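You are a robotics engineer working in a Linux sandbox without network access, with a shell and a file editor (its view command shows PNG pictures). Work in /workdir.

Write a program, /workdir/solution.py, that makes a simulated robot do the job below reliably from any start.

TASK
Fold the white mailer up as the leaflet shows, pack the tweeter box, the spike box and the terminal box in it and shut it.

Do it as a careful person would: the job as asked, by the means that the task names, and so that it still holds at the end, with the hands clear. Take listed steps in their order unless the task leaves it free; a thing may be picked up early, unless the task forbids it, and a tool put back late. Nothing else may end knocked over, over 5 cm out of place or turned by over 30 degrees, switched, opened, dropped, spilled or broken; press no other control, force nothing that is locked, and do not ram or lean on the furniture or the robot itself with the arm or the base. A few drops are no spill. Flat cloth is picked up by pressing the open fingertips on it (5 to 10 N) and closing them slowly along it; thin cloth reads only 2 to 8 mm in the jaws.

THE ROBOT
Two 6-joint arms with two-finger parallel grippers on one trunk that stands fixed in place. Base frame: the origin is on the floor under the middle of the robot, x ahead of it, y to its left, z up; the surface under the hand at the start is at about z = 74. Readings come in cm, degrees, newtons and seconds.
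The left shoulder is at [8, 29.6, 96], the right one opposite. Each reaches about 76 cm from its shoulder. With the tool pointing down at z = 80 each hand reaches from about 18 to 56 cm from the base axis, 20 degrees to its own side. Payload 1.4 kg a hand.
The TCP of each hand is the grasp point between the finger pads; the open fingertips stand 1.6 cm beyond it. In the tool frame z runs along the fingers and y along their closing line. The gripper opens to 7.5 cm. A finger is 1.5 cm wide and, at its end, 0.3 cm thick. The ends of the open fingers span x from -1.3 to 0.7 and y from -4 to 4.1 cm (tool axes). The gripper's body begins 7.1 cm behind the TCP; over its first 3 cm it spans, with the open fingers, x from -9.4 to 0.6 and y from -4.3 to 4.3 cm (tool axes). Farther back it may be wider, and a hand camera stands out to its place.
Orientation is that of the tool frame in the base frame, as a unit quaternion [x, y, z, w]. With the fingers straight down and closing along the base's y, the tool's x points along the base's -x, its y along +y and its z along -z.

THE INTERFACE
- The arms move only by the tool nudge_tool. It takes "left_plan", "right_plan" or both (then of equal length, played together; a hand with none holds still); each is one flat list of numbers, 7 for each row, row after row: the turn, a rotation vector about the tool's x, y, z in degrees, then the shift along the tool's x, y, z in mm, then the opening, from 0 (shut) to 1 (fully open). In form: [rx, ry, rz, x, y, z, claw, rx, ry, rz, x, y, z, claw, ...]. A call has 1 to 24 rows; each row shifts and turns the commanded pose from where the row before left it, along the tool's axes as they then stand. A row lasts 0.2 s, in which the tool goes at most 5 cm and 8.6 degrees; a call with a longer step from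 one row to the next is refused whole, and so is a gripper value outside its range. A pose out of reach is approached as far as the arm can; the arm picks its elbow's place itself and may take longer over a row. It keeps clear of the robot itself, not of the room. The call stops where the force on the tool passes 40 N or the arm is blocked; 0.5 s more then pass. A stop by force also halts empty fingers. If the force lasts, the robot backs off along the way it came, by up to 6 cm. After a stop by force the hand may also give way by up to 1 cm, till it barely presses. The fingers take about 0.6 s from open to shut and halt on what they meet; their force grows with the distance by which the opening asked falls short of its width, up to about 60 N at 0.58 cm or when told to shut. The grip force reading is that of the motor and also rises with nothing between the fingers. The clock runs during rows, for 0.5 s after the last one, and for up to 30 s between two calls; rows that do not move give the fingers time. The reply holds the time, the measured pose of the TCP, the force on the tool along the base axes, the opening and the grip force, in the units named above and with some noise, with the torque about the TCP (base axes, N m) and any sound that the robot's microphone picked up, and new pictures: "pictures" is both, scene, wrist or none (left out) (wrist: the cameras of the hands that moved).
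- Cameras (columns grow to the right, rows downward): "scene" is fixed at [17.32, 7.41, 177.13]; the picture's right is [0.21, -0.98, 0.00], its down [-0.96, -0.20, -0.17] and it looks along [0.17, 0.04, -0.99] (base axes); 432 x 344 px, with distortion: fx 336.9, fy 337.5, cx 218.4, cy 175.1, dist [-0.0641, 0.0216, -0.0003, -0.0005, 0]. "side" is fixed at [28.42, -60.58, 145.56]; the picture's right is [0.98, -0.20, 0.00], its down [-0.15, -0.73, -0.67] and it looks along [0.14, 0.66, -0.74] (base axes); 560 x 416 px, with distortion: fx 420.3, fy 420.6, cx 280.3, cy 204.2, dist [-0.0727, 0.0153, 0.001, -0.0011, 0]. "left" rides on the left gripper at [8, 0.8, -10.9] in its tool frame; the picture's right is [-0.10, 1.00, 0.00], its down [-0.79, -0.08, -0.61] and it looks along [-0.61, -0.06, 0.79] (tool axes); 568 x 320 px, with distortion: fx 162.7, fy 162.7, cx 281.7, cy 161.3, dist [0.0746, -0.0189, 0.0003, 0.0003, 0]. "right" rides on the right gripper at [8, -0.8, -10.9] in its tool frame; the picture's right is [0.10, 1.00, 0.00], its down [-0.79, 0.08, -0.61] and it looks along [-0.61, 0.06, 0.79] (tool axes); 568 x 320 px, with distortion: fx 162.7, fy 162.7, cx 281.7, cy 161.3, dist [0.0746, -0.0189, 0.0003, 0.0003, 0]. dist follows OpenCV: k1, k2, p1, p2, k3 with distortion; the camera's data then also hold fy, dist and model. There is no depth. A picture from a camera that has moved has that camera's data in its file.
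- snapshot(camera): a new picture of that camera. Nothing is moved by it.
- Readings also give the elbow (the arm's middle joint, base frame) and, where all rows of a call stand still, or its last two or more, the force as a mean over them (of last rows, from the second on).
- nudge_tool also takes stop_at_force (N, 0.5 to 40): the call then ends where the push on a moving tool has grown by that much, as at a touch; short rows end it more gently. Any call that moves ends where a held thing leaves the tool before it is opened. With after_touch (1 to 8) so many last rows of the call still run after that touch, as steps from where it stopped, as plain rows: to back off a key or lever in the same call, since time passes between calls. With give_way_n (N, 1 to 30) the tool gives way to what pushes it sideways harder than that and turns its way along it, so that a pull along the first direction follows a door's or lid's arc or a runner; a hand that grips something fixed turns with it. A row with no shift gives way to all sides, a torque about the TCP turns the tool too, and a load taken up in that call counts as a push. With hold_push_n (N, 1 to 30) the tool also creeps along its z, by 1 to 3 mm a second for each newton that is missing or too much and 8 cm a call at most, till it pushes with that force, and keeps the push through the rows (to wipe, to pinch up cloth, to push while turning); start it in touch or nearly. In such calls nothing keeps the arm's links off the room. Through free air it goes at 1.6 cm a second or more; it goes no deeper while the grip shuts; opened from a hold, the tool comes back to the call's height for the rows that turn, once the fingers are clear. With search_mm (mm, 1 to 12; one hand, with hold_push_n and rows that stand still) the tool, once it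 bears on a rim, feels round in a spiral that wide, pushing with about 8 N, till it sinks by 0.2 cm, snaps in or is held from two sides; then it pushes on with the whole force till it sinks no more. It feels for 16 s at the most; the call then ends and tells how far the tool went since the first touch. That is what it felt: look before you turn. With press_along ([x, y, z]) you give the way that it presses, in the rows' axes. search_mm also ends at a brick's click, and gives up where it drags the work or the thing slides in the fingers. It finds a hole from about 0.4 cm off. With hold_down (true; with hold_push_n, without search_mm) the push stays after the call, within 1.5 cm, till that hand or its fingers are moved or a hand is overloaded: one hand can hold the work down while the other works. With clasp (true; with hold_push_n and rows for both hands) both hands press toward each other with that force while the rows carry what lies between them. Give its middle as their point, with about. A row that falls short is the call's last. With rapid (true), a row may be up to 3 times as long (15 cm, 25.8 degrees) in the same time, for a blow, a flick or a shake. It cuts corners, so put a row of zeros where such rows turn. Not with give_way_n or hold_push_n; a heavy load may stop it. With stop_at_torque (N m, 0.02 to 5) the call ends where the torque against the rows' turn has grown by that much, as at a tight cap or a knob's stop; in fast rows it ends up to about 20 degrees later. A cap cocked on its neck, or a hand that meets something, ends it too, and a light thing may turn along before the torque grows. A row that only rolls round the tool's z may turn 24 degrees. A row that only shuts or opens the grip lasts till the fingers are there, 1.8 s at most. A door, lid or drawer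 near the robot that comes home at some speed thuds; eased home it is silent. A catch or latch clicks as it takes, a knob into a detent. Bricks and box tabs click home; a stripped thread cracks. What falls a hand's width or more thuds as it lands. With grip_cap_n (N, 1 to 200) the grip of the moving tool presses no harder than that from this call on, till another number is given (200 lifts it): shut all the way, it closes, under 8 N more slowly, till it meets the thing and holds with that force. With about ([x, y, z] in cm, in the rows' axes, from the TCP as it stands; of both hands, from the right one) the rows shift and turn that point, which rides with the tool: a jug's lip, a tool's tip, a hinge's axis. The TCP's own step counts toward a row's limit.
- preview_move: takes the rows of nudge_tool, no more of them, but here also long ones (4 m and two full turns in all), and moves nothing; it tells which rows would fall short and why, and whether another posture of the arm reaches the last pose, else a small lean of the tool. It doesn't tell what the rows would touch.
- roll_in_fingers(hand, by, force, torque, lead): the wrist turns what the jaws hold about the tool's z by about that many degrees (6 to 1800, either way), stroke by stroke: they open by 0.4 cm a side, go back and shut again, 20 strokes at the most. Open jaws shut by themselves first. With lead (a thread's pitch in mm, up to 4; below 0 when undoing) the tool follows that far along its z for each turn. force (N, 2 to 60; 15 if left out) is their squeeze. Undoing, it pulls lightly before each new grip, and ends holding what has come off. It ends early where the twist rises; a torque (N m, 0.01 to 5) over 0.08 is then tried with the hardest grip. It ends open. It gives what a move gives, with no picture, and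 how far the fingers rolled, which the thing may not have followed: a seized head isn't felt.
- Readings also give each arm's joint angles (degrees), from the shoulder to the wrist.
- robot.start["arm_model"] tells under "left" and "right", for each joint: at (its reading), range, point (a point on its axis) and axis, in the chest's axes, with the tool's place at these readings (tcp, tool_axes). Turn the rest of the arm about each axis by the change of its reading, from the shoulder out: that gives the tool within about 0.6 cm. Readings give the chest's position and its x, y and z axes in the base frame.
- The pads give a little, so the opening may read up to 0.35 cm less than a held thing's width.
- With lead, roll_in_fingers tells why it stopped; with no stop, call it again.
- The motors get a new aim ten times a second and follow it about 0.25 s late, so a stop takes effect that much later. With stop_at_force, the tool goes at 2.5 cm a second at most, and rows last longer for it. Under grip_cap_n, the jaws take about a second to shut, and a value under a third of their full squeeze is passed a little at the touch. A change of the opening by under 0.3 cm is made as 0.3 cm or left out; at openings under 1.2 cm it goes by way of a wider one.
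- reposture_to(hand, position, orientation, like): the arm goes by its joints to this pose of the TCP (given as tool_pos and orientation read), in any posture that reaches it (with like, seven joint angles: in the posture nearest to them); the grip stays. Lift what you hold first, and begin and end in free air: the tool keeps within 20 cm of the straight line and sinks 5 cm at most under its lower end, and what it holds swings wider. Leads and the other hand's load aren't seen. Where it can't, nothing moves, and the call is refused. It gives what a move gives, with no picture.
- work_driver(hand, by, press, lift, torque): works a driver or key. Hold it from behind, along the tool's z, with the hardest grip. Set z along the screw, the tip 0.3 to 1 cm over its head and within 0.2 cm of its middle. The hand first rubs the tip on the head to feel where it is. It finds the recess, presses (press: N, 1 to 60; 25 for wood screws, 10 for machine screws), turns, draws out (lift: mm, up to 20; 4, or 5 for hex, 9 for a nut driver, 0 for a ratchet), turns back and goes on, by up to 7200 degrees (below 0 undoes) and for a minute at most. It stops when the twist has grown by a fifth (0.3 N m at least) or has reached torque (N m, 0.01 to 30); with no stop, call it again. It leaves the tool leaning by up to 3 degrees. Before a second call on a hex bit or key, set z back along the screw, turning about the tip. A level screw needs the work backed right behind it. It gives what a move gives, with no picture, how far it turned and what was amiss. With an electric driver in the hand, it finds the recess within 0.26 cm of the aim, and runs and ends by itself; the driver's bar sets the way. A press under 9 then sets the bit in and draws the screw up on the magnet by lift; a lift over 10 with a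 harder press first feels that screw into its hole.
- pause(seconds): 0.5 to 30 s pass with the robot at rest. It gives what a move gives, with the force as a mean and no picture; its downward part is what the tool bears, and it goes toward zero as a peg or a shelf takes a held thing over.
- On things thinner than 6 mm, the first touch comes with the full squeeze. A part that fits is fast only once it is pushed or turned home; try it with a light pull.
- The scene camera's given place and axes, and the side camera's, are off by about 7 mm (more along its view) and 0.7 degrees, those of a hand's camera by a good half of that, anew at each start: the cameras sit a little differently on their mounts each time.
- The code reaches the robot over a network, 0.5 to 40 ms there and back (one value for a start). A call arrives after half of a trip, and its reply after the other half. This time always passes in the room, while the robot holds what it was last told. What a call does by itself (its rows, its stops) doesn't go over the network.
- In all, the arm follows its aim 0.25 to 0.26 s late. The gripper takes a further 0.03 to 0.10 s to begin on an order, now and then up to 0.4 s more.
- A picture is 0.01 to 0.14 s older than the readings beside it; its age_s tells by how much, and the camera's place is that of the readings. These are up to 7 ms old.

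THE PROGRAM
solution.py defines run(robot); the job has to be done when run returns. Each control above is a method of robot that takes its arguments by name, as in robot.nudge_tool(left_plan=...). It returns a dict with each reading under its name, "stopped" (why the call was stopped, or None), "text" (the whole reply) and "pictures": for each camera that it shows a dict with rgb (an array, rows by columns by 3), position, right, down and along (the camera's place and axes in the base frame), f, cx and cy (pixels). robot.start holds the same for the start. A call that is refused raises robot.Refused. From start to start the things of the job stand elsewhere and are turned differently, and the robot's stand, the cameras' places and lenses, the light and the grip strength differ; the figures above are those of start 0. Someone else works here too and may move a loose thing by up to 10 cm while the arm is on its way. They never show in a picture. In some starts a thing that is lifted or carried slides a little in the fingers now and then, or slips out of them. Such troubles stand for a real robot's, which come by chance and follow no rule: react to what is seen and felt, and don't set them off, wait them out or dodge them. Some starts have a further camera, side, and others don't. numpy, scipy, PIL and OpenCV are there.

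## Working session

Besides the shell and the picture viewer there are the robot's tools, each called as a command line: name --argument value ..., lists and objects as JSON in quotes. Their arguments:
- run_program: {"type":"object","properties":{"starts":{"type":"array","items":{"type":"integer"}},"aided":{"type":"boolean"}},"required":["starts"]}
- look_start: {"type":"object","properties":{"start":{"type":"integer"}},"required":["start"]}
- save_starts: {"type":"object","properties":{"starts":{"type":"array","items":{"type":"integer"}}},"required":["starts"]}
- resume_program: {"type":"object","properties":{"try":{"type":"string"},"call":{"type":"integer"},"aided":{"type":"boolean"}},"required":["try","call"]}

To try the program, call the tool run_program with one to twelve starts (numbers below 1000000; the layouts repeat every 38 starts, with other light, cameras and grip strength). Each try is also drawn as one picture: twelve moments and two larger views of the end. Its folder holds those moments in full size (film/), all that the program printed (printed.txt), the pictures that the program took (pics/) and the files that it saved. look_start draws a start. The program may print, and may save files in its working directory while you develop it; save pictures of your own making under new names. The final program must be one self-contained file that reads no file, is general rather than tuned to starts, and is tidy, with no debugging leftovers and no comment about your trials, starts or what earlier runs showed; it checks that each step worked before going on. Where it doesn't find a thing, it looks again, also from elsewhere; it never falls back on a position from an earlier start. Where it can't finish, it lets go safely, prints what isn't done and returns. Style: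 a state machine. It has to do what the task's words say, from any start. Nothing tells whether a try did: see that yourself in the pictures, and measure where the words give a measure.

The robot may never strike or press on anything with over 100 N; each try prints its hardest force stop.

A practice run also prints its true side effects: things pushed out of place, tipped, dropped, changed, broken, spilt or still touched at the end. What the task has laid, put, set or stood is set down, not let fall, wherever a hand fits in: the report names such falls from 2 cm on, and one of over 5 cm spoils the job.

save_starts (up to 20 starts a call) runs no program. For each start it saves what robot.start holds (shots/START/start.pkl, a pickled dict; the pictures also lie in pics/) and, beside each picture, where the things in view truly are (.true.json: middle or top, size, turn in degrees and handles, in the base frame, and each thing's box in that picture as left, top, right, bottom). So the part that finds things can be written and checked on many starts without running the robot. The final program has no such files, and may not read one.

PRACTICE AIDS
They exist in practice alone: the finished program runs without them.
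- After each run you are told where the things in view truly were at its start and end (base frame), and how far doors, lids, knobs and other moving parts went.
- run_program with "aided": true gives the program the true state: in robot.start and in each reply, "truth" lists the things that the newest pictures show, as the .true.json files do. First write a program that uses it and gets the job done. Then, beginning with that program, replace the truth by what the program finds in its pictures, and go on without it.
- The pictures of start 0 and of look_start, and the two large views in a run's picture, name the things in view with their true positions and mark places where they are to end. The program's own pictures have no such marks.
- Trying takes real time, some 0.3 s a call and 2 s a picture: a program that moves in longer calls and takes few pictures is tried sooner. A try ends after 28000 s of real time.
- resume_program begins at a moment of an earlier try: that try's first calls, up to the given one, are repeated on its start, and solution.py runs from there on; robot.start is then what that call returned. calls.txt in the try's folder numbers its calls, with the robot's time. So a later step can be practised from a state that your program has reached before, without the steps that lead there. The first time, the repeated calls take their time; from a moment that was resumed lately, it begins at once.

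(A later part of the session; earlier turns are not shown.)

```bash
cd /workdir && cat src/pack.py src/plan.py src/mailer.py src/goods.py; ./dev.sh
```

```text
SLOTS = {"spike box": (-5.7, -18, 0.0), "terminal box": (5.2, 18, 0.0), "tweeter box": (-0.3, 0, 0.7)}
GRIP_HEIGHT = 1.0
PACKING_LEANS = (24, 19, 29, 15, 33)
OPEN_FINGERS = np.array([(x, s * y, z) for s in (-1, 1) for x, y, z in ((0.7, 4.2, TIP), (-0.9, 4.2, TIP), (-2, 4.9, 0.4), (0.7, 4.9, 0.4))])


def like_turns(name):
    return (0, 90, 180, 270) if GOODS[name][0] == GOODS[name][1] else (0, 180)


def grips(name, leans, skews=(0,)):
    """Tool poses, in a box's own axes, that take it across its width: the likeliest first."""
    return [tip_at([0, 0, GOODS[name][2] - GRIP_HEIGHT], turn(Z, a + skew) @ aimed(leaning(X, lean), -X))
            for skew in skews for lean in leans for a in like_turns(name)]


def rim_of(name, pose):
    corners = footprint(name)
    return apply(pose, np.linspace(corners, np.roll(corners, -1, 0), 5).reshape(-1, 3))


class Bench:
    """What is on the table at one moment, and which moves it leaves free. All poses are in the base frame."""

    def __init__(self, rig, table, frames, boxes, caution=0):
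        self.rig, self.table, self.frames, self.boxes, self.caution = rig, table, frames, boxes, caution
        outlines = [apply(F, outline) for F, outline in zip(frames, OUTLINES.values())]
        self.card = cells_under(outline for outline in outlines if outline[:, 2].min() < TABLE + 2)

    def card_gap(self, centres, radii):
        gaps = [np.hypot(np.maximum(0, -depth_inside(outline, p)), p[:, 2] - CARD / 2) - radii
                for outline, p in zip(OUTLINES.values(), (apply(inverse(F), centres) for F in self.frames))]
        return np.min(gaps)

    def reaches(self, hand, T, margin, clearance=0.6):
        """Whether the arm reaches a pose clear of the robot, the table, what stands on it and the mailer."""
        arm = self.rig.arms[hand]
        read = arm.errors.read(T)
        if arm.margin(read) < margin or arm.body_clearance(read) < clearance:
            return False
        centres, radii = (a[2:arm.kin.HAND + 6] for a in arm.kin.spheres(T))
        beside = np.maximum(centres[:, 1] - self.table.right + 6.5, centres[:, 2] - TABLE - 8)
        room = np.min([value_at(self.table.room, centres) - 1, centres[:, 2] - TABLE, beside], 0) - radii
        return room.min() > 0.4 and self.card_gap(centres, radii) > 0.7

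    def can_take(self, hand, name, T):
        """Whether the open hand can come down to a pose without touching another thing."""
        fingers = apply(T, OPEN_FINGERS)
        if any(depth_inside(apply(pose, footprint(other)), fingers).max() > -0.5 for other, pose in self.boxes.items() if other != name):
            return False
        if not self.reaches(hand, T, 2 + self.caution, 0.8 + self.caution):
            return False
        if min(self.card_gap(fingers + Z * z, 0.0) for z in (0.6, 3, 6)) < 0.7:
            return False
        return self.rig.reachable(hand, [inverse(self.rig.work) @ P for P in (*way_down(self.rig, hand, T), shifted(T, z=-0.5))])

    def hands_for(self, pose):
        return HANDS if pose[1, 3] > 0 else HANDS[::-1]

    def packing_grip(self, name, pose):
        """A hand and a grip that hold the box as it must be held in the mailer, or None."""
        hand = self.hands_for(pose)[0]
        return next(((hand, G) for G in grips(name, PACKING_LEANS) if self.can_take(hand, name, pose @ G)), None)

    def spots(self, name, hand, busy):
        """Places where a box could lie, lengthwise to the arm and outside the busy cells: the best first."""
        out = (CELLS - self.rig.arms[hand].kin.points[0])[..., :2]
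        reach, free = np.linalg.norm(out, axis=2), distance_from(busy)
        others = [np.linalg.norm(CELLS - pose[:3, 3], axis=2) - 6 for other, pose in self.boxes.items() if other != name]
        slack = np.min([free - 0.5, self.table.inside + 0.5, self.table.room - 4, reach - 21, 60 - reach, *others], 0)
        worth = np.minimum(slack, 7) - 0.04 * np.linalg.norm(CELLS - self.boxes[name][:3, 3], axis=2) - 0.03 * np.abs(reach - 40)
        cells = np.argwhere(slack > 3.2)
        poses = (level(*CELLS[i, j, :2], math.degrees(math.atan2(*out[i, j, ::-1]))) for i, j in sorted(cells, key=lambda c: -worth[tuple(c)])[:400:3])
        return [pose for pose in poses if value_at(free, rim_of(name, pose)).min() > 1.4]

    def laid(self, name, pose):
        """A box's pose with the height of what it lies on."""
        return shifted(pose, z=TABLE + CARD * value_at(self.card, rim_of(name, pose)).any() - pose[2, 3])

    def takes(self, hand, name):
        """The grips by which a hand can lift a box at all."""
        every = grips(name, (24, 12, 34, 0, -15, 40, -30), (0, 12, -12, 24, -24))
        return list(islice((G for G in every if self.can_take(hand, name, self.boxes[name] @ G)), 6))

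    def parking(self, name, busy):
        """A hand, its grip on a box and its pose to set that down outside the busy cells, or None."""
        for hand in self.hands_for(self.boxes[name]):
            takes = self.takes(hand, name)
            for spot in self.spots(name, hand, busy)[:40] if takes else ():
                puts = ((G, self.laid(name, spot) @ frame(turn(Z, a)) @ G) for G in takes for a in like_turns(name))
                for G, put in puts if self.packing_grip(name, spot) else ():
                    if self.can_take(hand, name, put):
                        return hand, G, put
        return None

    def carrying(self, hand, start, goal):
        """The lowest way from above one pose to above another that keeps hand and box off the mailer."""
        for height in (3.5, 7, 11, 15):
            way = [shifted(start, z=height), shifted(goal, z=height)]
            if all(self.reaches(hand, T, -5) and self.card_gap(T[None, :3, 3] + 2 * Z, 4.5) > 0 for T in between(way)[1:-1]):
                return way + [shifted(goal, z=3)]
        return [shifted(start, z=7), mirrored(REST, hand), shifted(goal, z=7), shifted(goal, z=3)]

    def following(self, hand, points):
        """Poses in which the shut fingers follow points on the table, from the first for as far as they can."""
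        arm, best = self.rig.arms[hand], []

        def pose(point, roll):
            out = arm.outward(point)
            lean = np.interp((point - arm.kin.points[0]) @ out, [13, 19, 26, 42, 46, 50, 58, 66, 70], [-30, -8, -5, -6, -2, 8, 26, 44, 54])
            return standing(point, aimed(leaning(out, lean), turn(Z, roll * SIDES[hand]) @ -out))

        inside = value_at(self.table.inside, np.array(points))
        least = np.minimum.accumulate(inside)
        onto_the_edge = (least < 1.5) & (inside > np.maximum(least + 1, -1.5))
        points = points[:np.argmax(np.r_[onto_the_edge, True])]
        for roll in (45, 0, 90, -45, -90):
            way = list(takewhile(lambda T: self.reaches(hand, T, 4), (pose(point, roll) for point in points)))
            best = max(best, way, key=len)
            if len(best) == len(points):
                break
        return best

    def drawing(self, name, busy):
        """A hand and a way along which its fingertip can draw a box out of the busy cells and into reach, or None."""
        start = self.boxes[name][:3, 3] * [1, 1, 0] + TABLE * Z
        card = distance_from(self.card)
        hand = self.hands_for(self.boxes[name])[0]
        spots = sorted((spot[:3, 3] for spot in self.spots(name, hand, busy)), key=lambda spot: np.linalg.norm(spot - start))
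        for behind, spot in ((behind, spot) for behind in (6, 4, 2) for spot in spots[:12]):
            line = np.linspace(start, spot, 8)
            gaps = np.min([value_at(card, line) - 4.5] + [np.linalg.norm(line - pose[:3, 3], axis=1) - 8.5 for other, pose in self.boxes.items() if other != name], 0)
            if gaps.min() > min(0, gaps[0]) - 0.5:
                way = self.following(hand, line - np.outer(np.linspace(behind, 2, 8), unit(spot - start)))
                if len(way) > 4:
                    return hand, way
        return None

    def clearing(self, name, now, later, must_grip):
        """The move, if any, that takes a box out of the cells that are needed, or makes it fit to be packed."""
        def clear_of(busy):
            return value_at(distance_from(busy), rim_of(name, self.boxes[name])).min() > 0

        fit = self.packing_grip(name, self.boxes[name]) is not None
        if fit and clear_of(later):
            return None
        goals = [later]
        if not clear_of(now) or must_grip and not fit:
            flat = bool(self.frames[:, 2, 2].min() > 0.9)
            goals += [np.abs(CELLS[..., 1]) > 9] * flat + [now]
        if any(self.takes(hand, name) for hand in HANDS):
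            return next((("park", *move) for move in (self.parking(name, busy) for busy in goals) if move), None)
        return next((("draw", *move) for move in (self.drawing(name, busy) for busy in (later, now, self.card)) if move), None)


def way_down(rig, hand, T):
    """Poses by way of which a hand comes to hover above a pose; near the arm's foot they lie farther out."""
    arm = rig.arms[hand]
    out = arm.outward(T[:3, 3])
    near = np.clip(28 - (T[:3, 3] - arm.kin.points[0]) @ out, 0, 8)
    return [shifted(T, *10 * Z + 0.8 * near * out), shifted(T, *5 * Z + 0.25 * near * out)]


def take(rig, hand, name, T):
    """Comes down on a box, grips it and lifts it; gives how far above the planned pose it was gripped."""
    rig.move({hand: [way_down(rig, hand, T)[-1], shifted(T, z=0.6)]}, step=1.5)
    rig.settle(hand, T, 2, 0.15)
    rig.move({hand: [0] * 2}, grip_cap_n=25)
    high = rig.pose(hand)[2, 3] - T[2, 3]
    rig.move({hand: [0 if holds(rig, hand, name) else JAWS, shifted(rig.aim(hand), z=3.5)]}, step=1.5)
    check_held(rig, hand, name)
    return high


def holds(rig, hand, name):
    return rig.arms[hand].claw == 0 and -0.7 < rig.arms[hand].opening - GOODS[name][1] < 1.2


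def check_held(rig, hand, name):
    if not holds(rig, hand, name):
        raise Trouble(f"the {name} is not in the fingers")


def set_down(rig, hand, name, T, opening):
    rig.move({hand: shifted(T, z=0.8)}, step=1.5, patience=0)
    check_held(rig, hand, name)
    rig.settle(hand, shifted(T, z=0.15), 2, 0.15)
    rig.move({hand: [opening] * 2}, grip_cap_n=200)


def beside_the_tray(s, lean=24):
    return tip_at([s * 24, -1, 6], aimed(leaning(Y, lean), -Y))


def put_in_the_tray(rig, hand, name, lean, high):
    """Takes the held box over the side wall and sets it down in its slot, the fingers leaning away from the near wall."""
    s, (x, tilt, drop), (_, width, tall) = SIDES[hand], SLOTS[name], GOODS[name]
    z = CARD + tall - GRIP_HEIGHT + high + drop + abs(cos_sin(tilt)[1]) * width / 2
    T = tip_at([x, 0.4, z], turn(Y, -tilt) @ aimed(leaning(Y, lean), -Y))
    rig.travel({hand: [shifted(beside_the_tray(s, lean), x=-s * 7, z=5), shifted(T, y=-0.5, z=9.5)]})
    check_held(rig, hand, name)
    rig.move({hand: shifted(T, z=3)}, step=2, patience=0)
    rig.settle(hand, shifted(T, z=2.5), 1, 0.15)
    set_down(rig, hand, name, T, width + 0.5)
    here = rig.aim(hand)
    rig.move({hand: [shifted(here, *-2 * here[:3, 2]), shifted(here, -1.5 * np.sign(tilt), -1, 10)]}, step=2)
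    rest(rig, hand, by_way_of=[shifted(beside_the_tray(s), y=-2, z=8)])


def rectangle(half, y0, y1):
    return np.array([(-half, y0, 0), (half, y0, 0), (half, y1, 0), (-half, y1, 0)], float)


def between(poses, count=8):
    return [blend(A, B, k / count) for A, B in zip(poses, poses[1:]) for k in range(count)] + poses[-1:]


class Plan:
    """Where the mailer lies for each stage: across the robot for its long walls, then facing it for all the rest."""
    STAGES = ("turning", "walls", "sliding", "sides", "packing")

    def __init__(self, table):
        self.table = table
        self.across = max((level(x, -3, 0) for x in np.arange(np.clip(table.front + 10.5, 36, 42), 42.5)),
                          key=lambda pose: self.room(pose) - 0.1 * abs(pose[0, 3] - 40))
        self.facing = level(np.clip(table.front + 10, 40, 41.5), 0, -90)

    def room(self, pose):
        """How far, up to 3 cm, the flat blank keeps from what stands round it."""
        return min(value_at(self.table.room, apply(pose, EDGES)).min(), 3)

    def drags(self, pose):
        """The poses by way of which the flat blank is turned across, clear of what stands round it."""
        straight = between([pose, self.across], max(6, round(gap(pose, self.across)[1] / 7.5)))
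        shifts = [max(np.arange(-12, 12.5), key=lambda x: self.room(shifted(T, x=x)) - 0.1 * abs(x)) for T in straight[1:-1]]
        shifts = np.r_[0, np.convolve(shifts, [0.25, 0.5, 0.25], "same"), 0]
        return [shifted(T, x=x) for T, x in zip(straight, shifts)]

    def needs(self, stage, pose):
        """The cells of the table that card and hands pass low over: in this stage, and from this stage on."""
        k = self.STAGES.index(stage)
        across, facing = pose if k in (1, 2) else self.across, pose if k > 2 else self.facing
        cells = [blank_cells(between(self.drags(pose), 2)) if k == 0 else None,
                 blank_cells([across]) | cells_under([apply(across, rectangle(6, -22.5, 38.5))]),
                 cells_under(apply(T, r) for T in between([across, facing], 12) for r in (rectangle(25.3, -6, 6), rectangle(15.4, -8, 8))),
                 cells_under(apply(facing, r) for r in (rectangle(26.5, -14.5, 14.5), rectangle(37.5, -3.5, 6.7))),
                 cells_under([apply(facing, rectangle(17, -14, 20))])]
        return cells[k], np.any(cells[k:], 0)


HOOKS = [(np.array([s * x, y, 0.0]), unit([-s, slant, 0])) for s in (-1, 1)
         for x, y, slant in ((15.9, -6.6, 1), (15.9, 6.6, -1), (12.2, 13.7, -0.13), (9.4, 24.9, -1))]


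def squeezing(bench, poses):
    """For each hand, a way and forces by which two fingertips in opposed corners take the flat blank far along the poses."""
    def apart(pair):
        return pair[0][1, 3] > pair[1][1, 3] and bench.rig.arms_gap(*pair) > 2.2

    def hooked(hand, seat, way_in):
        seats = [apply(T, seat) for T in poses]
        return max((bench.following(hand, [apply(poses[0], seat - run_up * way_in), *seats]) for run_up in (3.2, 1.8)), key=len)

    ways = {(hand, k): hooked(hand, *hook) for hand in HANDS for k, hook in enumerate(HOOKS)}
    best, choice = 2, None
    for i, j in np.ndindex(len(HOOKS), len(HOOKS)):
        line = HOOKS[j][0] - HOOKS[i][0]
        if np.linalg.norm(line) < 18 or (opposed := min(unit(line) @ HOOKS[i][1], -unit(line) @ HOOKS[j][1])) < 0.7:
            continue
        count = len(list(takewhile(apart, zip(ways["left", i], ways["right", j]))))
        if count + opposed - 1 > best:
            best, choice = count + opposed - 1, (count, {"left": (i, unit(line)), "right": (j, -unit(line))})
    if not choice:
        raise Trouble("the hands cannot reach round the blank")
    count, hooks = choice
    return {hand: (ways[hand, k][:count], [0 * Z] + [T[:3, :3] @ (2.5 * line + HOOKS[k][1]) for T in poses])
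            for hand, (k, line) in hooks.items()}


def headings(way):
    """The directions in which the fingers' end arrives at the poses of a way; shorter where it hardly moves."""
    tips = np.array([apply(T, [0, 0, TIP]) for T in way])
    steps = np.diff(tips, axis=0, prepend=tips[:1])
    return steps / np.maximum(np.linalg.norm(steps, axis=1, keepdims=True), 1)


def sliding_aim(rig, hand, T, force, heading):
    aim = shifted(rig.pushing(hand, T, force + 2.5 * heading - 4 * Z), *0.15 * force - 0.3 * Z)
    return blend(T, aim, min(1, 6.5 / gap(T, aim)[0]))


def slide_fingers(rig, ways):
    """Sets shut fingers on the table and slides them along their ways, each pushing sideways with its forces."""
    rig.travel({hand: [shifted(way[0], z=8), shifted(way[0], z=3.5)] for hand, (way, _) in ways.items()}, 0)
    aims = {hand: [sliding_aim(rig, hand, *place) for place in zip(way, forces, headings(way))] for hand, (way, forces) in ways.items()}
    rig.move({hand: way[:2] for hand, way in aims.items()}, step=1)
    longest = max(gap(A, B)[0] for way in aims.values() for A, B in zip(way[1:], way[2:]))
    rig.move({hand: between(way[1:], math.ceil(longest / 1.3)) for hand, way in aims.items()}, step=4.5)
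    misses = np.array([(apply(way[-1], [0, 0, TIP]) - rig.tip(hand)) * [1, 1, 0] for hand, (way, _) in ways.items()])
    if len(ways) > 1:
        line = unit(rig.tip("left") - rig.tip("right"))
        misses -= np.outer((misses - misses.mean(0)) @ line, line)
    rig.move({hand: shifted(rig.aim(hand), *np.clip(miss, -3, 3)) for hand, miss in zip(ways, misses)}, step=1)
    loose = {hand: shifted(rig.pose(hand), *-0.3 * forces[len(way) - 1]) for hand, (way, forces) in ways.items()}
    rig.move({hand: [T, shifted(T, z=7)] for hand, T in loose.items()}, step=2)
    rest(rig, *ways)


CARD = 0.3
SIDES = {"left": -1, "right": 1}
WALLS = {-1: "front", 1: "back"}


def blank_panels():
    """The flat blank, in cm about the middle of its base, y toward the lid: parent, hinge point, way out, outline."""
    def across(half, y0, y1):
        return [(-half, y0), (half, y0), (half, y1), (-half, y1)]

    tuck = [(8.7, 24.66), (8.7, 29.0), (8.45, 30.05), (7.5, 31.03), (6.4, 31.3)]
    panels = {
        "base": (None, None, None, across(10.33, -5.9, 5.9)),
        "front": ("base", (0, -5.9), -Y, across(9.99, -13.15, -5.9)),
        "back": ("base", (0, 5.9), Y, across(9.99, 5.9, 13.22)),
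        "lid": ("back", (0, 13.22), Y, across(9.22, 13.22, 24.66)),
        "tuck": ("lid", (0, 24.66), Y, tuck + [(-x, y) for x, y in tuck[::-1]]),
    }
    ear = [(9.99, 6.15), (15.35, 6.15), (15.35, 11.35), (12.8, 12.8), (9.99, 12.95)]
    right = {
        "front ear": ("front", (9.99, -9.6), [(x, -y) for x, y in ear[::-1]]),
        "back ear": ("back", (9.99, 9.6), ear),
        "outer": ("base", (10.33, 0), [(10.33, -6.02), (17.63, -6.02), (17.63, 6.02), (10.33, 6.02)]),
        "top": ("outer", (17.63, 0), [(17.63, -6.02), (18.31, -5.6), (18.31, 5.6), (17.63, 6.02)]),
        "inner": ("top", (18.31, 0), [(18.31, -5.6), (25.3, -5.3), (25.3, 5.3), (18.31, 5.6)]),
        "wing": ("lid", (9.22, 18.8), [(9.22, 13.5), (10.9, 13.96), (12.2, 14.6), (13.55, 15.8), (15.5, 18.3),
                                      (15.5, 21.7), (9.22, 23.95)]),
    }
    for side, s in SIDES.items():
        for name, (parent, (px, py), outline) in right.items():
            parent = f"{side} {parent}" if parent in right else parent
            panels[f"{side} {name}"] = (parent, (s * px, py), s * X, [(s * x, y) for x, y in outline[::s]])
    return panels


PANELS = blank_panels()
FOLDS = [name for name in PANELS if not name.endswith(("base", "top"))]
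OUTLINES = {name: np.array([(x, y, CARD / 2) for x, y in panel[3]]) for name, panel in PANELS.items()}
CORNERS = np.vstack(list(OUTLINES.values()))
HINGES = {name: [hinge((*point, CARD / 2), np.cross(out, Z), angle) - np.eye(4) for angle in (90, 180)]
          for name, (parent, point, out, _) in PANELS.items() if parent}


def panel_frames(folds):
    """For fold angles (degrees, 0 flat; numbers or arrays), the motion that takes each panel from the flat blank to its place.

    The narrow top of a side wall is taken to be bent as far as its inner part."""
    frames = {"base": np.eye(4)}
    for name, (quarter, half) in HINGES.items():
        angle = np.radians(folds.get(name.replace("top", "inner"), 0.0))[..., None, None]
        frames[name] = frames[PANELS[name][0]] @ (np.eye(4) + np.sin(angle) * (quarter - half / 2) + (1 - np.cos(angle)) * half / 2)
    return frames


def depth_inside(outline, points):
    """How far points lie inside a convex outline (below 0 outside)."""
    a = outline[:, :2]
    edge = np.roll(a, -1, 0) - a
    inward = np.c_[-edge[:, 1], edge[:, 0]] / np.linalg.norm(edge, axis=1)[:, None]
    return (np.asarray(points)[..., :2] @ inward.T - (a * inward).sum(1)).min(-1)


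GOODS = {"spike box": (7.5, 4.0, 1.6), "terminal box": (7.0, 4.5, 1.6), "tweeter box": (5.6, 5.6, 1.8)}


def footprint(name, margin=0.0):
    a, b = np.array(GOODS[name][:2]) / 2 + margin
    return np.array([(-a, -b, 0), (a, -b, 0), (a, b, 0), (-a, b, 0)])


def box_colour(view, rgb, name):
    """How far colours are those of a box: red for the spikes, green for the terminals, blue for the tweeter."""
    red, green = view.tint(rgb + 8)
    amount = {"spike box": np.minimum(red - 0.05, -1.5 * green - 0.1), "terminal box": np.minimum(green - 0.12, -red),
              "tweeter box": np.minimum(-red - 0.48, -red - 0.3 - green)}[name]
    return np.clip(amount / 0.3, 0, 1) * (rgb.max(-1) > 25)


def box_match(view, ink, name, poses, height, offsets):
    """For poses (x, y, yaw), how well a box's outline parts its colour from what lies round it."""
    corners, tall = footprint(name), GOODS[name][2]
    rim = np.linspace(corners, np.roll(corners, -1, 0), 8)[1:-1].reshape(-1, 3) @ [1, 1j, 0]
    outs = np.tile([-1j, 1, 1j, -1], 6)
    spin = np.exp(1j * np.radians(poses[:, 2:]))
    rim, outs = rim * spin + poses[:, :1] + 1j * poses[:, 1:2], outs * spin
    facing = ((complex(*view.pose[:2, 3]) - rim) * outs.conj()).real > 0
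    z = np.where(facing, height, height + tall)

    def ink_at(offset):
        p = rim + offset * outs
        return view.sample(view.project(np.stack([p.real, p.imag, z], -1)), ink)

    return np.mean([(ink_at(-offset) - ink_at(offset)).mean(1) for offset in offsets], 0)


def in_sight(view, frames, points):
    """Which points a view shows from above, past the robot and the mailer."""
    seen = view.sees(points) & view.looks_down_on(points)
    seen[seen] = card_on_sight(frames, view.pose[:3, 3], points[seen]) < 0
    return seen


def spot_box(views, frames, name, points, allowed=True):
    """Over a grid of places on the level where a box would lie: where its colour is seen most, and how much of it."""
    raised = points + Z * GOODS[name][2] / 2
    seen = np.array([in_sight(view, frames, raised) for view in views])
    colour = np.array([box_colour(view, view.sample(view.project(raised)), name) for view in views])
    votes = cv2.GaussianBlur((colour * seen).sum(0) / np.maximum(seen.sum(0), 1) * allowed, (0, 0), 2.5 / math.dist(*points[:2, 0]))
    return raised.reshape(-1, 3)[votes.argmax()], votes.max()


def find_box(views, frames, name, points, allowed=True):
    """Seeks a box over a grid of places on the level where it would lie; gives its pose, or None."""
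    height, (centre, amount) = points[0, 0, 2], spot_box(views, frames, name, points, allowed)
    if amount < 0.015:
        return None
    around = centre + grid([-3, 0, 3], [-3, 0, 3], 0)
    worth = [in_sight(view, frames, around).mean() ** 2 * view.focal[0] / np.linalg.norm(view.pose[:3, 3] - centre) for view in views]
    chosen = [(views[k], worth[k]) for k in np.argsort(worth)[::-1][:4] if worth[k] > 0.3 * max(worth)]
    if not chosen:
        return None
    inks = [(0.5 * box_colour(view, view.rgb, name) + 0.5 * view.unlike_wood(view.rgb)).astype(np.float32) for view, _ in chosen]
    best, score = np.array([*centre[:2], 0.0]), 0.0
    for shift, swing, counts, offsets in ((3, 85, (13, 18), (0.3, 0.7)), (0.6, 9, (9, 9), (0.15, 0.3)), (0.15, 2, (5, 7), (0.15, 0.3))):
        steps = np.linspace(-shift, shift, counts[0])
        poses = best + np.stack(np.meshgrid(steps, steps, np.linspace(-swing, swing, counts[1])), -1).reshape(-1, 3)
        scores = sum(w * box_match(view, ink, name, poses, height, offsets) for (view, w), ink in zip(chosen, inks))
        best, score = poses[scores.argmax()], scores.max() / sum(w for _, w in chosen)
    return shifted(level(*best), z=height - TABLE) if score > 0.2 else None
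```

run_program --starts '[7,1,33,4,5,21,30,2,9,12,16,27]' --aided true

```text
start 7: the program ran to its end; ended at 948 s after 591 calls; force stops 1, the hardest at 40 N; side effects: none; picture: runs/098_start7/film.png
truly, at the start (base frame, cm): white mailer middle [30.6, 6.2, 74.1], turned -103.0 degrees; tweeter box middle [30.4, 35.2, 74.9], turned -170.0 degrees; white mailer inside top [31.0, 6.1, 74.3], turned -103.0 degrees; spike box middle [29.9, -34.7, 74.8], turned 53.0 degrees; terminal box middle [44.1, -20.0, 74.8], turned 127.0 degrees; white mailer right wall top middle [26.5, -11.3, 74.1], turned to 0.0 degrees (shut 90.0, open 0.0); white mailer right outer wall middle [27.4, -7.5, 74.1], turned to -0.0 degrees (shut 90.0, open 0.0); white mailer right back ear middle [36.9, -8.3, 74.1], turned to 0.0 degrees (shut 90.0, open 0.0); white mailer right inner wall middle [25.6, -15.2, 74.1], turned to 0.0 degrees (shut 90.0, open 0.0); white mailer right front ear middle [18.6, -4.0, 74.1], turned to -0.0 degrees (shut 90.0, open 0.0); white mailer left outer wall middle [33.9, 19.8, 74.1], turned to -0.0 degrees (shut 90.0, open 0.0); white mailer right lid wing middle [46.3, -9.8, 74.1], turned to 0.0 degrees (shut 90.0, open 0.0); white mailer left front ear middle [24.4, 20.6, 74.1], turned to -0.0 degrees (shut 90.0, open 0.0); white mailer left wall top middle [34.8, 23.7, 74.1], turned to 0.0 degrees (shut 90.0, open 0.0); white mailer back wall middle [39.9, 3.9, 74.1], turned to -0.0 degrees (shut 90.0, open 0.0); white mailer front wall middle [21.4, 8.4, 74.1], turned to -0.0 degrees (shut 90.0, open 0.0)
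truly, at the end (base frame, cm): white mailer middle [39.1, 0.2, 74.1], turned -89.0 degrees; white mailer right wall top middle [39.4, -9.8, 81.5], turned to 79.2 degrees (shut 90.0, open 0.0); white mailer left wall top middle [38.9, 10.2, 81.5], turned to 80.4 degrees (shut 90.0, open 0.0); white mailer right outer wall middle [39.4, -10.2, 77.8], turned to 89.7 degrees (shut 90.0, open 0.0); white mailer left outer wall middle [38.9, 10.5, 77.8], turned to 89.7 degrees (shut 90.0, open 0.0); white mailer right inner wall middle [39.4, -9.5, 78.0], turned to 100.1 degrees (shut 90.0, open 0.0); white mailer right lid wing middle [39.5, -8.9, 78.5], turned to 92.4 degrees (shut 90.0, open 0.0); white mailer left inner wall middle [38.9, 9.8, 78.0], turned to 98.9 degrees (shut 90.0, open 0.0); white mailer left lid wing middle [39.1, 9.2, 78.5], turned to 92.8 degrees (shut 90.0, open 0.0); white mailer lid middle [39.2, 0.2, 81.2], turned to 91.3 degrees (shut 90.0, open 0.0); white mailer front wall middle [33.2, 0.0, 77.8], turned to 89.3 degrees (shut 90.0, open 0.0); red plug middle [38.8, -55.6, 74.7], turned -90.0 degrees; white mailer back wall middle [45.0, 0.3, 77.8], turned to 91.0 degrees (shut 90.0, open 0.0); red lead middle [26.4, -58.0, 74.3]; red plug middle [38.8, -60.4, 74.7], turned -90.0 degrees; test amplifier middle [53.5, -60.5, 77.7], turned -90.0 degrees
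truly, parts that move: white mailer right wall top turns from 90 (shut) to 0 (open) degrees: 0 at the start, -0.7 to 80.8 on the way, 79.2 at the end; white mailer right outer wall turns from 90 (shut) to 0 (open) degrees: -0 at the start, -0 to 90.4 on the way, 89.7 at the end; white mailer right back ear turns from 90 (shut) to 0 (open) degrees: 0 at the start, -74.9 to 154.5 on the way, 89.5 at the end; white mailer right inner wall turns from 90 (shut) to 0 (open) degrees: 0 at the start, -0.1 to 130.4 on the way, 100.1 at the end; white mailer right front ear turns from 90 (shut) to 0 (open) degrees: -0 at the start, -33.9 to 156.3 on the way, 89.5 at the end; white mailer left outer wall turns from 90 (shut) to 0 (open) degrees: -0 at the start, -0 to 90.4 on the way, 89.7 at the end; white mailer right lid wing turns from 90 (shut) to 0 (open) degrees: 0 at the start, 0 to 166.5 on the way, 92.4 at the end; white mailer left front ear turns from 90 (shut) to 0 (open) degrees: -0 at the start, -33.9 to 157.7 on the way, 89.5 at the end
DONE

start 1: the program ran to its end; ended at 824 s after 493 calls; force stops 0; side effects: none; picture: runs/098_start1/film.png
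truly, at the start (base frame, cm): white mailer middle [36.3, -1.8, 74.1], turned -86.0 degrees; tweeter box middle [46.8, 42.8, 74.9], turned 3.0 degrees; white mailer inside top [36.7, -1.8, 74.3], turned -86.0 degrees; spike box middle [57.8, -23.3, 74.8], turned -118.0 degrees; terminal box middle [32.7, -35.9, 74.8], turned 98.0 degrees; white mailer left outer wall middle [35.3, 12.2, 74.1], turned to -0.0 degrees (shut 90.0, open 0.0); white mailer left wall top middle [35.0, 16.1, 74.1], turned to 0.0 degrees (shut 90.0, open 0.0); white mailer left front ear middle [26.0, 10.1, 74.1], turned to -0.0 degrees (shut 90.0, open 0.0); white mailer left inner wall middle [34.7, 20.1, 74.1], turned to 0.0 degrees (shut 90.0, open 0.0); white mailer left back ear middle [44.8, 11.5, 74.1], turned to 0.0 degrees (shut 90.0, open 0.0); white mailer front wall middle [26.8, -2.5, 74.1], turned to -0.0 degrees (shut 90.0, open 0.0); white mailer back wall middle [45.8, -1.1, 74.1], turned to -0.0 degrees (shut 90.0, open 0.0); white mailer left lid wing middle [54.3, 11.5, 74.1], turned to 0.0 degrees (shut 90.0, open 0.0); white mailer lid middle [55.2, -0.4, 74.1], turned to -0.0 degrees (shut 90.0, open 0.0); white mailer right front ear middle [27.8, -15.1, 74.1], turned to -0.0 degrees (shut 90.0, open 0.0); red lead middle [41.4, -63.0, 74.3]
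truly, at the end (base frame, cm): white mailer right wall top middle [39.7, -10.2, 81.5], turned to 78.2 degrees (shut 90.0, open 0.0); white mailer left wall top middle [39.8, 9.8, 81.5], turned to 79.3 degrees (shut 90.0, open 0.0); white mailer right outer wall middle [39.7, -10.6, 77.8], turned to 89.7 degrees (shut 90.0, open 0.0); white mailer left outer wall middle [39.8, 10.1, 77.8], turned to 89.7 degrees (shut 90.0, open 0.0); white mailer right inner wall middle [39.7, -9.9, 78.0], turned to 101.1 degrees (shut 90.0, open 0.0); white mailer left inner wall middle [39.8, 9.4, 78.0], turned to 100.1 degrees (shut 90.0, open 0.0); white mailer left lid wing middle [39.9, 8.9, 78.5], turned to 92.1 degrees (shut 90.0, open 0.0); white mailer lid middle [39.8, -0.2, 81.2], turned to 91.3 degrees (shut 90.0, open 0.0); white mailer front wall middle [33.8, -0.2, 77.8], turned to 89.3 degrees (shut 90.0, open 0.0); white mailer tuck flap middle [34.1, -0.2, 77.7], turned to 88.4 degrees (shut 90.0, open 0.0); white mailer back wall middle [45.6, -0.2, 77.8], turned to 91.0 degrees (shut 90.0, open 0.0); red lead middle [41.4, -63.0, 74.3]; red plug middle [53.8, -60.6, 74.7], turned -90.0 degrees
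truly, parts that move: white mailer left outer wall turns from 90 (shut) to 0 (open) degrees: -0 at the start, -0 to 90.4 on the way, 89.7 at the end; white mailer left wall top turns from 90 (shut) to 0 (open) degrees: 0 at the start, -0.7 to 82.4 on the way, 79.3 at the end; white mailer left front ear turns from 90 (shut) to 0 (open) degrees: -0 at the start, -33.7 to 152.4 on the way, 89.5 at the end; white mailer left inner wall turns from 90 (shut) to 0 (open) degrees: 0 at the start, 0 to 131.4 on the way, 100.1 at the end; white mailer left back ear turns from 90 (shut) to 0 (open) degrees: 0 at the start, -72.3 to 150.4 on the way, 89.5 at the end; white mailer front wall turns from 90 (shut) to 0 (open) degrees: -0 at the start, -0 to 148.8 on the way, 89.3 at the end; white mailer back wall turns from 90 (shut) to 0 (open) degrees: -0 at the start, -0 to 159.6 on the way, 91 at the end; white mailer left lid wing turns from 90 (shut) to 0 (open) degrees: 0 at the start, 0 to 166.8 on the way, 92.1 at the end
DONE

start 33: the program ran to its end; ended at 858 s after 541 calls; force stops 0; side effects: none; picture: runs/098_start33/film.png
truly, at the start (base frame, cm): white mailer middle [40.4, 7.0, 74.1], turned -111.0 degrees; tweeter box middle [27.8, 41.0, 74.9], turned -69.0 degrees; white mailer inside top [40.7, 6.9, 74.3], turned -111.0 degrees; spike box middle [35.9, -23.0, 74.8], turned -70.0 degrees; terminal box middle [44.6, -21.6, 74.8], turned -100.0 degrees; white mailer right wall top middle [33.9, -9.8, 74.1], turned to 0.0 degrees (shut 90.0, open 0.0); white mailer right inner wall middle [32.5, -13.5, 74.1], turned to 0.0 degrees (shut 90.0, open 0.0); white mailer right outer wall middle [35.4, -6.1, 74.1], turned to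 -0.0 degrees (shut 90.0, open 0.0); white mailer right front ear middle [27.1, -1.4, 74.1], turned to -0.0 degrees (shut 90.0, open 0.0); white mailer right back ear middle [44.6, -8.2, 74.1], turned to 0.0 degrees (shut 90.0, open 0.0); white mailer front wall middle [31.5, 10.4, 74.1], turned to -0.0 degrees (shut 90.0, open 0.0); white mailer left front ear middle [36.1, 22.2, 74.1], turned to -0.0 degrees (shut 90.0, open 0.0); white mailer back wall middle [49.3, 3.6, 74.1], turned to -0.0 degrees (shut 90.0, open 0.0); white mailer right lid wing middle [53.8, -10.9, 74.1], turned to 0.0 degrees (shut 90.0, open 0.0); white mailer left outer wall middle [45.4, 20.1, 74.1], turned to -0.0 degrees (shut 90.0, open 0.0); white mailer left wall top middle [46.8, 23.8, 74.1], turned to 0.0 degrees (shut 90.0, open 0.0)
truly, at the end (base frame, cm): white mailer right wall top middle [40.6, -9.8, 81.5], turned to 81.1 degrees (shut 90.0, open 0.0); white mailer left wall top middle [40.4, 10.3, 81.5], turned to 84.6 degrees (shut 90.0, open 0.0); white mailer right outer wall middle [40.6, -10.1, 77.8], turned to 89.7 degrees (shut 90.0, open 0.0); white mailer left outer wall middle [40.4, 10.6, 77.8], turned to 89.6 degrees (shut 90.0, open 0.0); white mailer right inner wall middle [40.6, -9.4, 78.0], turned to 98.3 degrees (shut 90.0, open 0.0); white mailer right lid wing middle [40.8, -8.9, 78.5], turned to 91.5 degrees (shut 90.0, open 0.0); white mailer left inner wall middle [40.4, 9.9, 77.9], turned to 94.8 degrees (shut 90.0, open 0.0); white mailer left lid wing middle [40.5, 9.3, 78.5], turned to 93.5 degrees (shut 90.0, open 0.0); red lead middle [36.4, -53.0, 74.3]; red plug middle [48.9, -50.5, 74.7], turned -90.0 degrees; white mailer lid middle [40.5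, 0.2, 81.2], turned to 91.5 degrees (shut 90.0, open 0.0); white mailer front wall middle [34.6, 0.2, 77.8], turned to 89.5 degrees (shut 90.0, open 0.0); white mailer tuck flap middle [34.9, 0.2, 77.7], turned to 88.2 degrees (shut 90.0, open 0.0); white mailer back wall middle [46.3, 0.3, 77.8], turned to 90.8 degrees (shut 90.0, open 0.0); red plug middle [48.9, -55.3, 74.7], turned -90.0 degrees; test amplifier middle [63.5, -55.5, 77.7], turned -90.0 degrees
truly, parts that move: white mailer right wall top turns from 90 (shut) to 0 (open) degrees: 0 at the start, -0.7 to 89.7 on the way, 81.1 at the end; white mailer right inner wall turns from 90 (shut) to 0 (open) degrees: 0 at the start, 0 to 110.2 on the way, 98.3 at the end; white mailer right outer wall turns from 90 (shut) to 0 (open) degrees: -0 at the start, -0.1 to 90.3 on the way, 89.7 at the end; white mailer right front ear turns from 90 (shut) to 0 (open) degrees: -0 at the start, -27.9 to 151.7 on the way, 89.5 at the end; white mailer right back ear turns from 90 (shut) to 0 (open) degrees: 0 at the start, -71.8 to 155 on the way, 89.5 at the end; white mailer front wall turns from 90 (shut) to 0 (open) degrees: -0 at the start, -0 to 147.4 on the way, 89.5 at the end; white mailer left front ear turns from 90 (shut) to 0 (open) degrees: -0 at the start, -27.9 to 153.3 on the way, 89.5 at the end; white mailer back wall turns from 90 (shut) to 0 (open) degrees: -0 at the start, -0 to 159.4 on the way, 90.8 at the end
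DONE

start 4: the program ran to its end; ended at 923 s after 644 calls; force stops 0; side effects: none; picture: runs/098_start4/film.png
truly, at the start (base frame, cm): white mailer middle [30.3, 17.3, 74.1], turned -65.0 degrees; tweeter box middle [23.2, 47.1, 74.9], turned 83.0 degrees; white mailer inside top [30.7, 17.5, 74.3], turned -65.0 degrees; spike box middle [35.1, -18.5, 74.8], turned -5.0 degrees; terminal box middle [23.1, -18.0, 74.8], turned 125.0 degrees; white mailer left outer wall middle [24.5, 30.0, 74.1], turned to -0.0 degrees (shut 90.0, open 0.0); white mailer left back ear middle [33.6, 32.7, 74.1], turned to 0.0 degrees (shut 90.0, open 0.0); white mailer back wall middle [39.0, 21.3, 74.1], turned to -0.0 degrees (shut 90.0, open 0.0); white mailer right front ear middle [27.1, 1.9, 74.1], turned to -0.0 degrees (shut 90.0, open 0.0); white mailer left wall top middle [22.8, 33.7, 74.1], turned to 0.0 degrees (shut 90.0, open 0.0); white mailer right outer wall middle [36.2, 4.6, 74.1], turned to -0.0 degrees (shut 90.0, open 0.0); white mailer left front ear middle [16.5, 24.9, 74.1], turned to -0.0 degrees (shut 90.0, open 0.0); white mailer front wall middle [21.7, 13.3, 74.1], turned to -0.0 degrees (shut 90.0, open 0.0); white mailer right wall top middle [37.8, 1.0, 74.1], turned to 0.0 degrees (shut 90.0, open 0.0); white mailer left inner wall middle [21.2, 37.2, 74.1], turned to 0.0 degrees (shut 90.0, open 0.0); white mailer right inner wall middle [39.5, -2.6, 74.1], turned to 0.0 degrees (shut 90.0, open 0.0)
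truly, at the end (base frame, cm): white mailer right wall top middle [40.1, -10.7, 81.5], turned to 79.0 degrees (shut 90.0, open 0.0); white mailer left wall top middle [39.6, 9.4, 81.5], turned to 79.4 degrees (shut 90.0, open 0.0); white mailer right outer wall middle [40.1, -11.0, 77.8], turned to 89.7 degrees (shut 90.0, open 0.0); white mailer right inner wall middle [40.1, -10.3, 78.0], turned to 100.4 degrees (shut 90.0, open 0.0); white mailer right lid wing middle [40.2, -9.7, 78.5], turned to 93.6 degrees (shut 90.0, open 0.0); red plug middle [38.8, -45.6, 74.7], turned -90.0 degrees; white mailer left outer wall middle [39.6, 9.7, 77.8], turned to 89.7 degrees (shut 90.0, open 0.0); white mailer left inner wall middle [39.6, 9.0, 78.0], turned to 99.9 degrees (shut 90.0, open 0.0); white mailer left lid wing middle [39.7, 8.4, 78.5], turned to 94.0 degrees (shut 90.0, open 0.0); red plug middle [38.8, -50.4, 74.7], turned -90.0 degrees; red lead middle [26.4, -48.0, 74.3]; white mailer lid middle [39.8, -0.7, 81.2], turned to 91.3 degrees (shut 90.0, open 0.0); test amplifier middle [53.5, -50.5, 77.7], turned -90.0 degrees; white mailer front wall middle [33.9, -0.8, 77.8], turned to 89.3 degrees (shut 90.0, open 0.0); white mailer tuck flap middle [34.2, -0.8, 77.7], turned to 88.4 degrees (shut 90.0, open 0.0); white mailer back wall middle [45.7, -0.5, 77.8], turned to 91.0 degrees (shut 90.0, open 0.0)
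truly, parts that move: white mailer left outer wall turns from 90 (shut) to 0 (open) degrees: -0 at the start, -0 to 90.4 on the way, 89.7 at the end; white mailer left back ear turns from 90 (shut) to 0 (open) degrees: 0 at the start, -71.9 to 155.8 on the way, 89.5 at the end; white mailer back wall turns from 90 (shut) to 0 (open) degrees: -0 at the start, -0 to 159.5 on the way, 91 at the end; white mailer right front ear turns from 90 (shut) to 0 (open) degrees: -0 at the start, -71.4 to 159.8 on the way, 89.5 at the end; white mailer left wall top turns from 90 (shut) to 0 (open) degrees: 0 at the start, -0.7 to 82.6 on the way, 79.4 at the end; white mailer right outer wall turns from 90 (shut) to 0 (open) degrees: -0 at the start, -0.1 to 90.4 on the way, 89.7 at the end; white mailer left front ear turns from 90 (shut) to 0 (open) degrees: -0 at the start, -71.4 to 154.7 on the way, 89.5 at the end; white mailer front wall turns from 90 (shut) to 0 (open) degrees: -0 at the start, -0 to 159.4 on the way, 89.3 at the end
DONE

start 5: the program ran to its end; ended at 922 s after 629 calls; force stops 0; side effects: none; picture: runs/098_start5/film.png
truly, at the start (base frame, cm): white mailer middle [39.4, 8.3, 74.1], turned -120.0 degrees; tweeter box middle [52.7, 38.5, 74.9], turned 130.0 degrees; white mailer inside top [39.8, 8.1, 74.3], turned -120.0 degrees; spike box middle [28.3, -18.0, 74.8], turned -36.0 degrees; terminal box middle [48.0, -29.3, 74.8], turned -24.0 degrees; white mailer right wall top middle [30.3, -7.2, 74.1], turned to 0.0 degrees (shut 90.0, open 0.0); white mailer right inner wall middle [28.3, -10.6, 74.1], turned to 0.0 degrees (shut 90.0, open 0.0); white mailer right outer wall middle [32.3, -3.8, 74.1], turned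 to -0.0 degrees (shut 90.0, open 0.0); white mailer right back ear middle [41.2, -7.4, 74.1], turned to 0.0 degrees (shut 90.0, open 0.0); white mailer right front ear middle [24.9, 2.2, 74.1], turned to -0.0 degrees (shut 90.0, open 0.0); white mailer front wall middle [31.2, 13.1, 74.1], turned to -0.0 degrees (shut 90.0, open 0.0); white mailer right lid wing middle [49.7, -11.6, 74.1], turned to 0.0 degrees (shut 90.0, open 0.0); white mailer left front ear middle [37.7, 24.0, 74.1], turned to -0.0 degrees (shut 90.0, open 0.0); white mailer back wall middle [47.7, 3.5, 74.1], turned to -0.0 degrees (shut 90.0, open 0.0); white mailer left outer wall middle [46.5, 20.4, 74.1], turned to -0.0 degrees (shut 90.0, open 0.0); white mailer lid middle [55.8, -1.3, 74.1], turned to -0.0 degrees (shut 90.0, open 0.0)
truly, at the end (base frame, cm): white mailer left wall top middle [40.1, 10.4, 81.5], turned to 77.3 degrees (shut 90.0, open 0.0); white mailer right wall top middle [40.9, -9.7, 81.5], turned to 87.0 degrees (shut 90.0, open 0.0); white mailer left outer wall middle [40.1, 10.7, 77.8], turned to 89.7 degrees (shut 90.0, open 0.0); white mailer right outer wall middle [40.9, -10.0, 77.8], turned to 89.6 degrees (shut 90.0, open 0.0); white mailer left inner wall middle [40.1, 10.0, 78.0], turned to 102.0 degrees (shut 90.0, open 0.0); white mailer left lid wing middle [40.3, 9.4, 78.5], turned to 92.5 degrees (shut 90.0, open 0.0); white mailer right inner wall middle [40.9, -9.3, 77.9], turned to 92.4 degrees (shut 90.0, open 0.0); white mailer right lid wing middle [41.0, -8.8, 78.5], turned to 91.6 degrees (shut 90.0, open 0.0); red lead middle [36.4, -53.0, 74.3]; red plug middle [48.9, -50.5, 74.7], turned -90.0 degrees; white mailer lid middle [40.5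, 0.4, 81.2], turned to 91.3 degrees (shut 90.0, open 0.0); white mailer front wall middle [34.6, 0.1, 77.8], turned to 89.3 degrees (shut 90.0, open 0.0); white mailer back wall middle [46.3, 0.6, 77.8], turned to 91.0 degrees (shut 90.0, open 0.0); red plug middle [48.9, -55.3, 74.7], turned -90.0 degrees; test amplifier middle [63.5, -55.5, 77.7], turned -90.0 degrees
truly, parts that move: white mailer right wall top turns from 90 (shut) to 0 (open) degrees: 0 at the start, -0.5 to 88.8 on the way, 87 at the end; white mailer right inner wall turns from 90 (shut) to 0 (open) degrees: 0 at the start, 0 to 131.9 on the way, 92.4 at the end; white mailer right outer wall turns from 90 (shut) to 0 (open) degrees: -0 at the start, -0.1 to 90.4 on the way, 89.6 at the end; white mailer right back ear turns from 90 (shut) to 0 (open) degrees: 0 at the start, -73.3 to 162 on the way, 89.5 at the end; white mailer right front ear turns from 90 (shut) to 0 (open) degrees: -0 at the start, -55.4 to 156.4 on the way, 89.5 at the end; white mailer front wall turns from 90 (shut) to 0 (open) degrees: -0 at the start, -0 to 154.9 on the way, 89.3 at the end; white mailer right lid wing turns from 90 (shut) to 0 (open) degrees: 0 at the start, 0 to 166.3 on the way, 91.6 at the end; white mailer left front ear turns from 90 (shut) to 0 (open) degrees: -0 at the start, -55.4 to 155.7 on the way, 89.5 at the end
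DONE

start 21: the program ran to its end; ended at 1064 s after 880 calls; force stops 0; side effects: none; picture: runs/098_start21/film.png
truly, at the start (base frame, cm): white mailer middle [26.9, 14.0, 74.1], turned -122.0 degrees; tweeter box middle [34.4, 53.5, 74.9], turned -172.0 degrees; white mailer inside top [27.2, 13.8, 74.3], turned -122.0 degrees; spike box middle [23.9, -18.8, 74.8], turned -10.0 degrees; terminal box middle [51.9, -22.2, 74.8], turned -167.0 degrees; white mailer right back ear middle [28.2, -1.7, 74.1], turned to 0.0 degrees (shut 90.0, open 0.0); white mailer right outer wall middle [19.5, 2.1, 74.1], turned to -0.0 degrees (shut 90.0, open 0.0); white mailer right wall top middle [17.4, -1.3, 74.1], turned to 0.0 degrees (shut 90.0, open 0.0); white mailer right lid wing middle [36.7, -6.1, 74.1], turned to 0.0 degrees (shut 90.0, open 0.0); white mailer right inner wall middle [15.3, -4.6, 74.1], turned to 0.0 degrees (shut 90.0, open 0.0); white mailer back wall middle [35.0, 9.0, 74.1], turned to -0.0 degrees (shut 90.0, open 0.0); white mailer left front ear middle [25.5, 29.7, 74.1], turned to -0.0 degrees (shut 90.0, open 0.0); white mailer left outer wall middle [34.2, 26.0, 74.1], turned to -0.0 degrees (shut 90.0, open 0.0); white mailer left wall top middle [36.3, 29.3, 74.1], turned to 0.0 degrees (shut 90.0, open 0.0); white mailer lid middle [43.0, 4.1, 74.1], turned to -0.0 degrees (shut 90.0, open 0.0); white mailer right front ear middle [12.2, 8.2, 74.1], turned to -0.0 degrees (shut 90.0, open 0.0)
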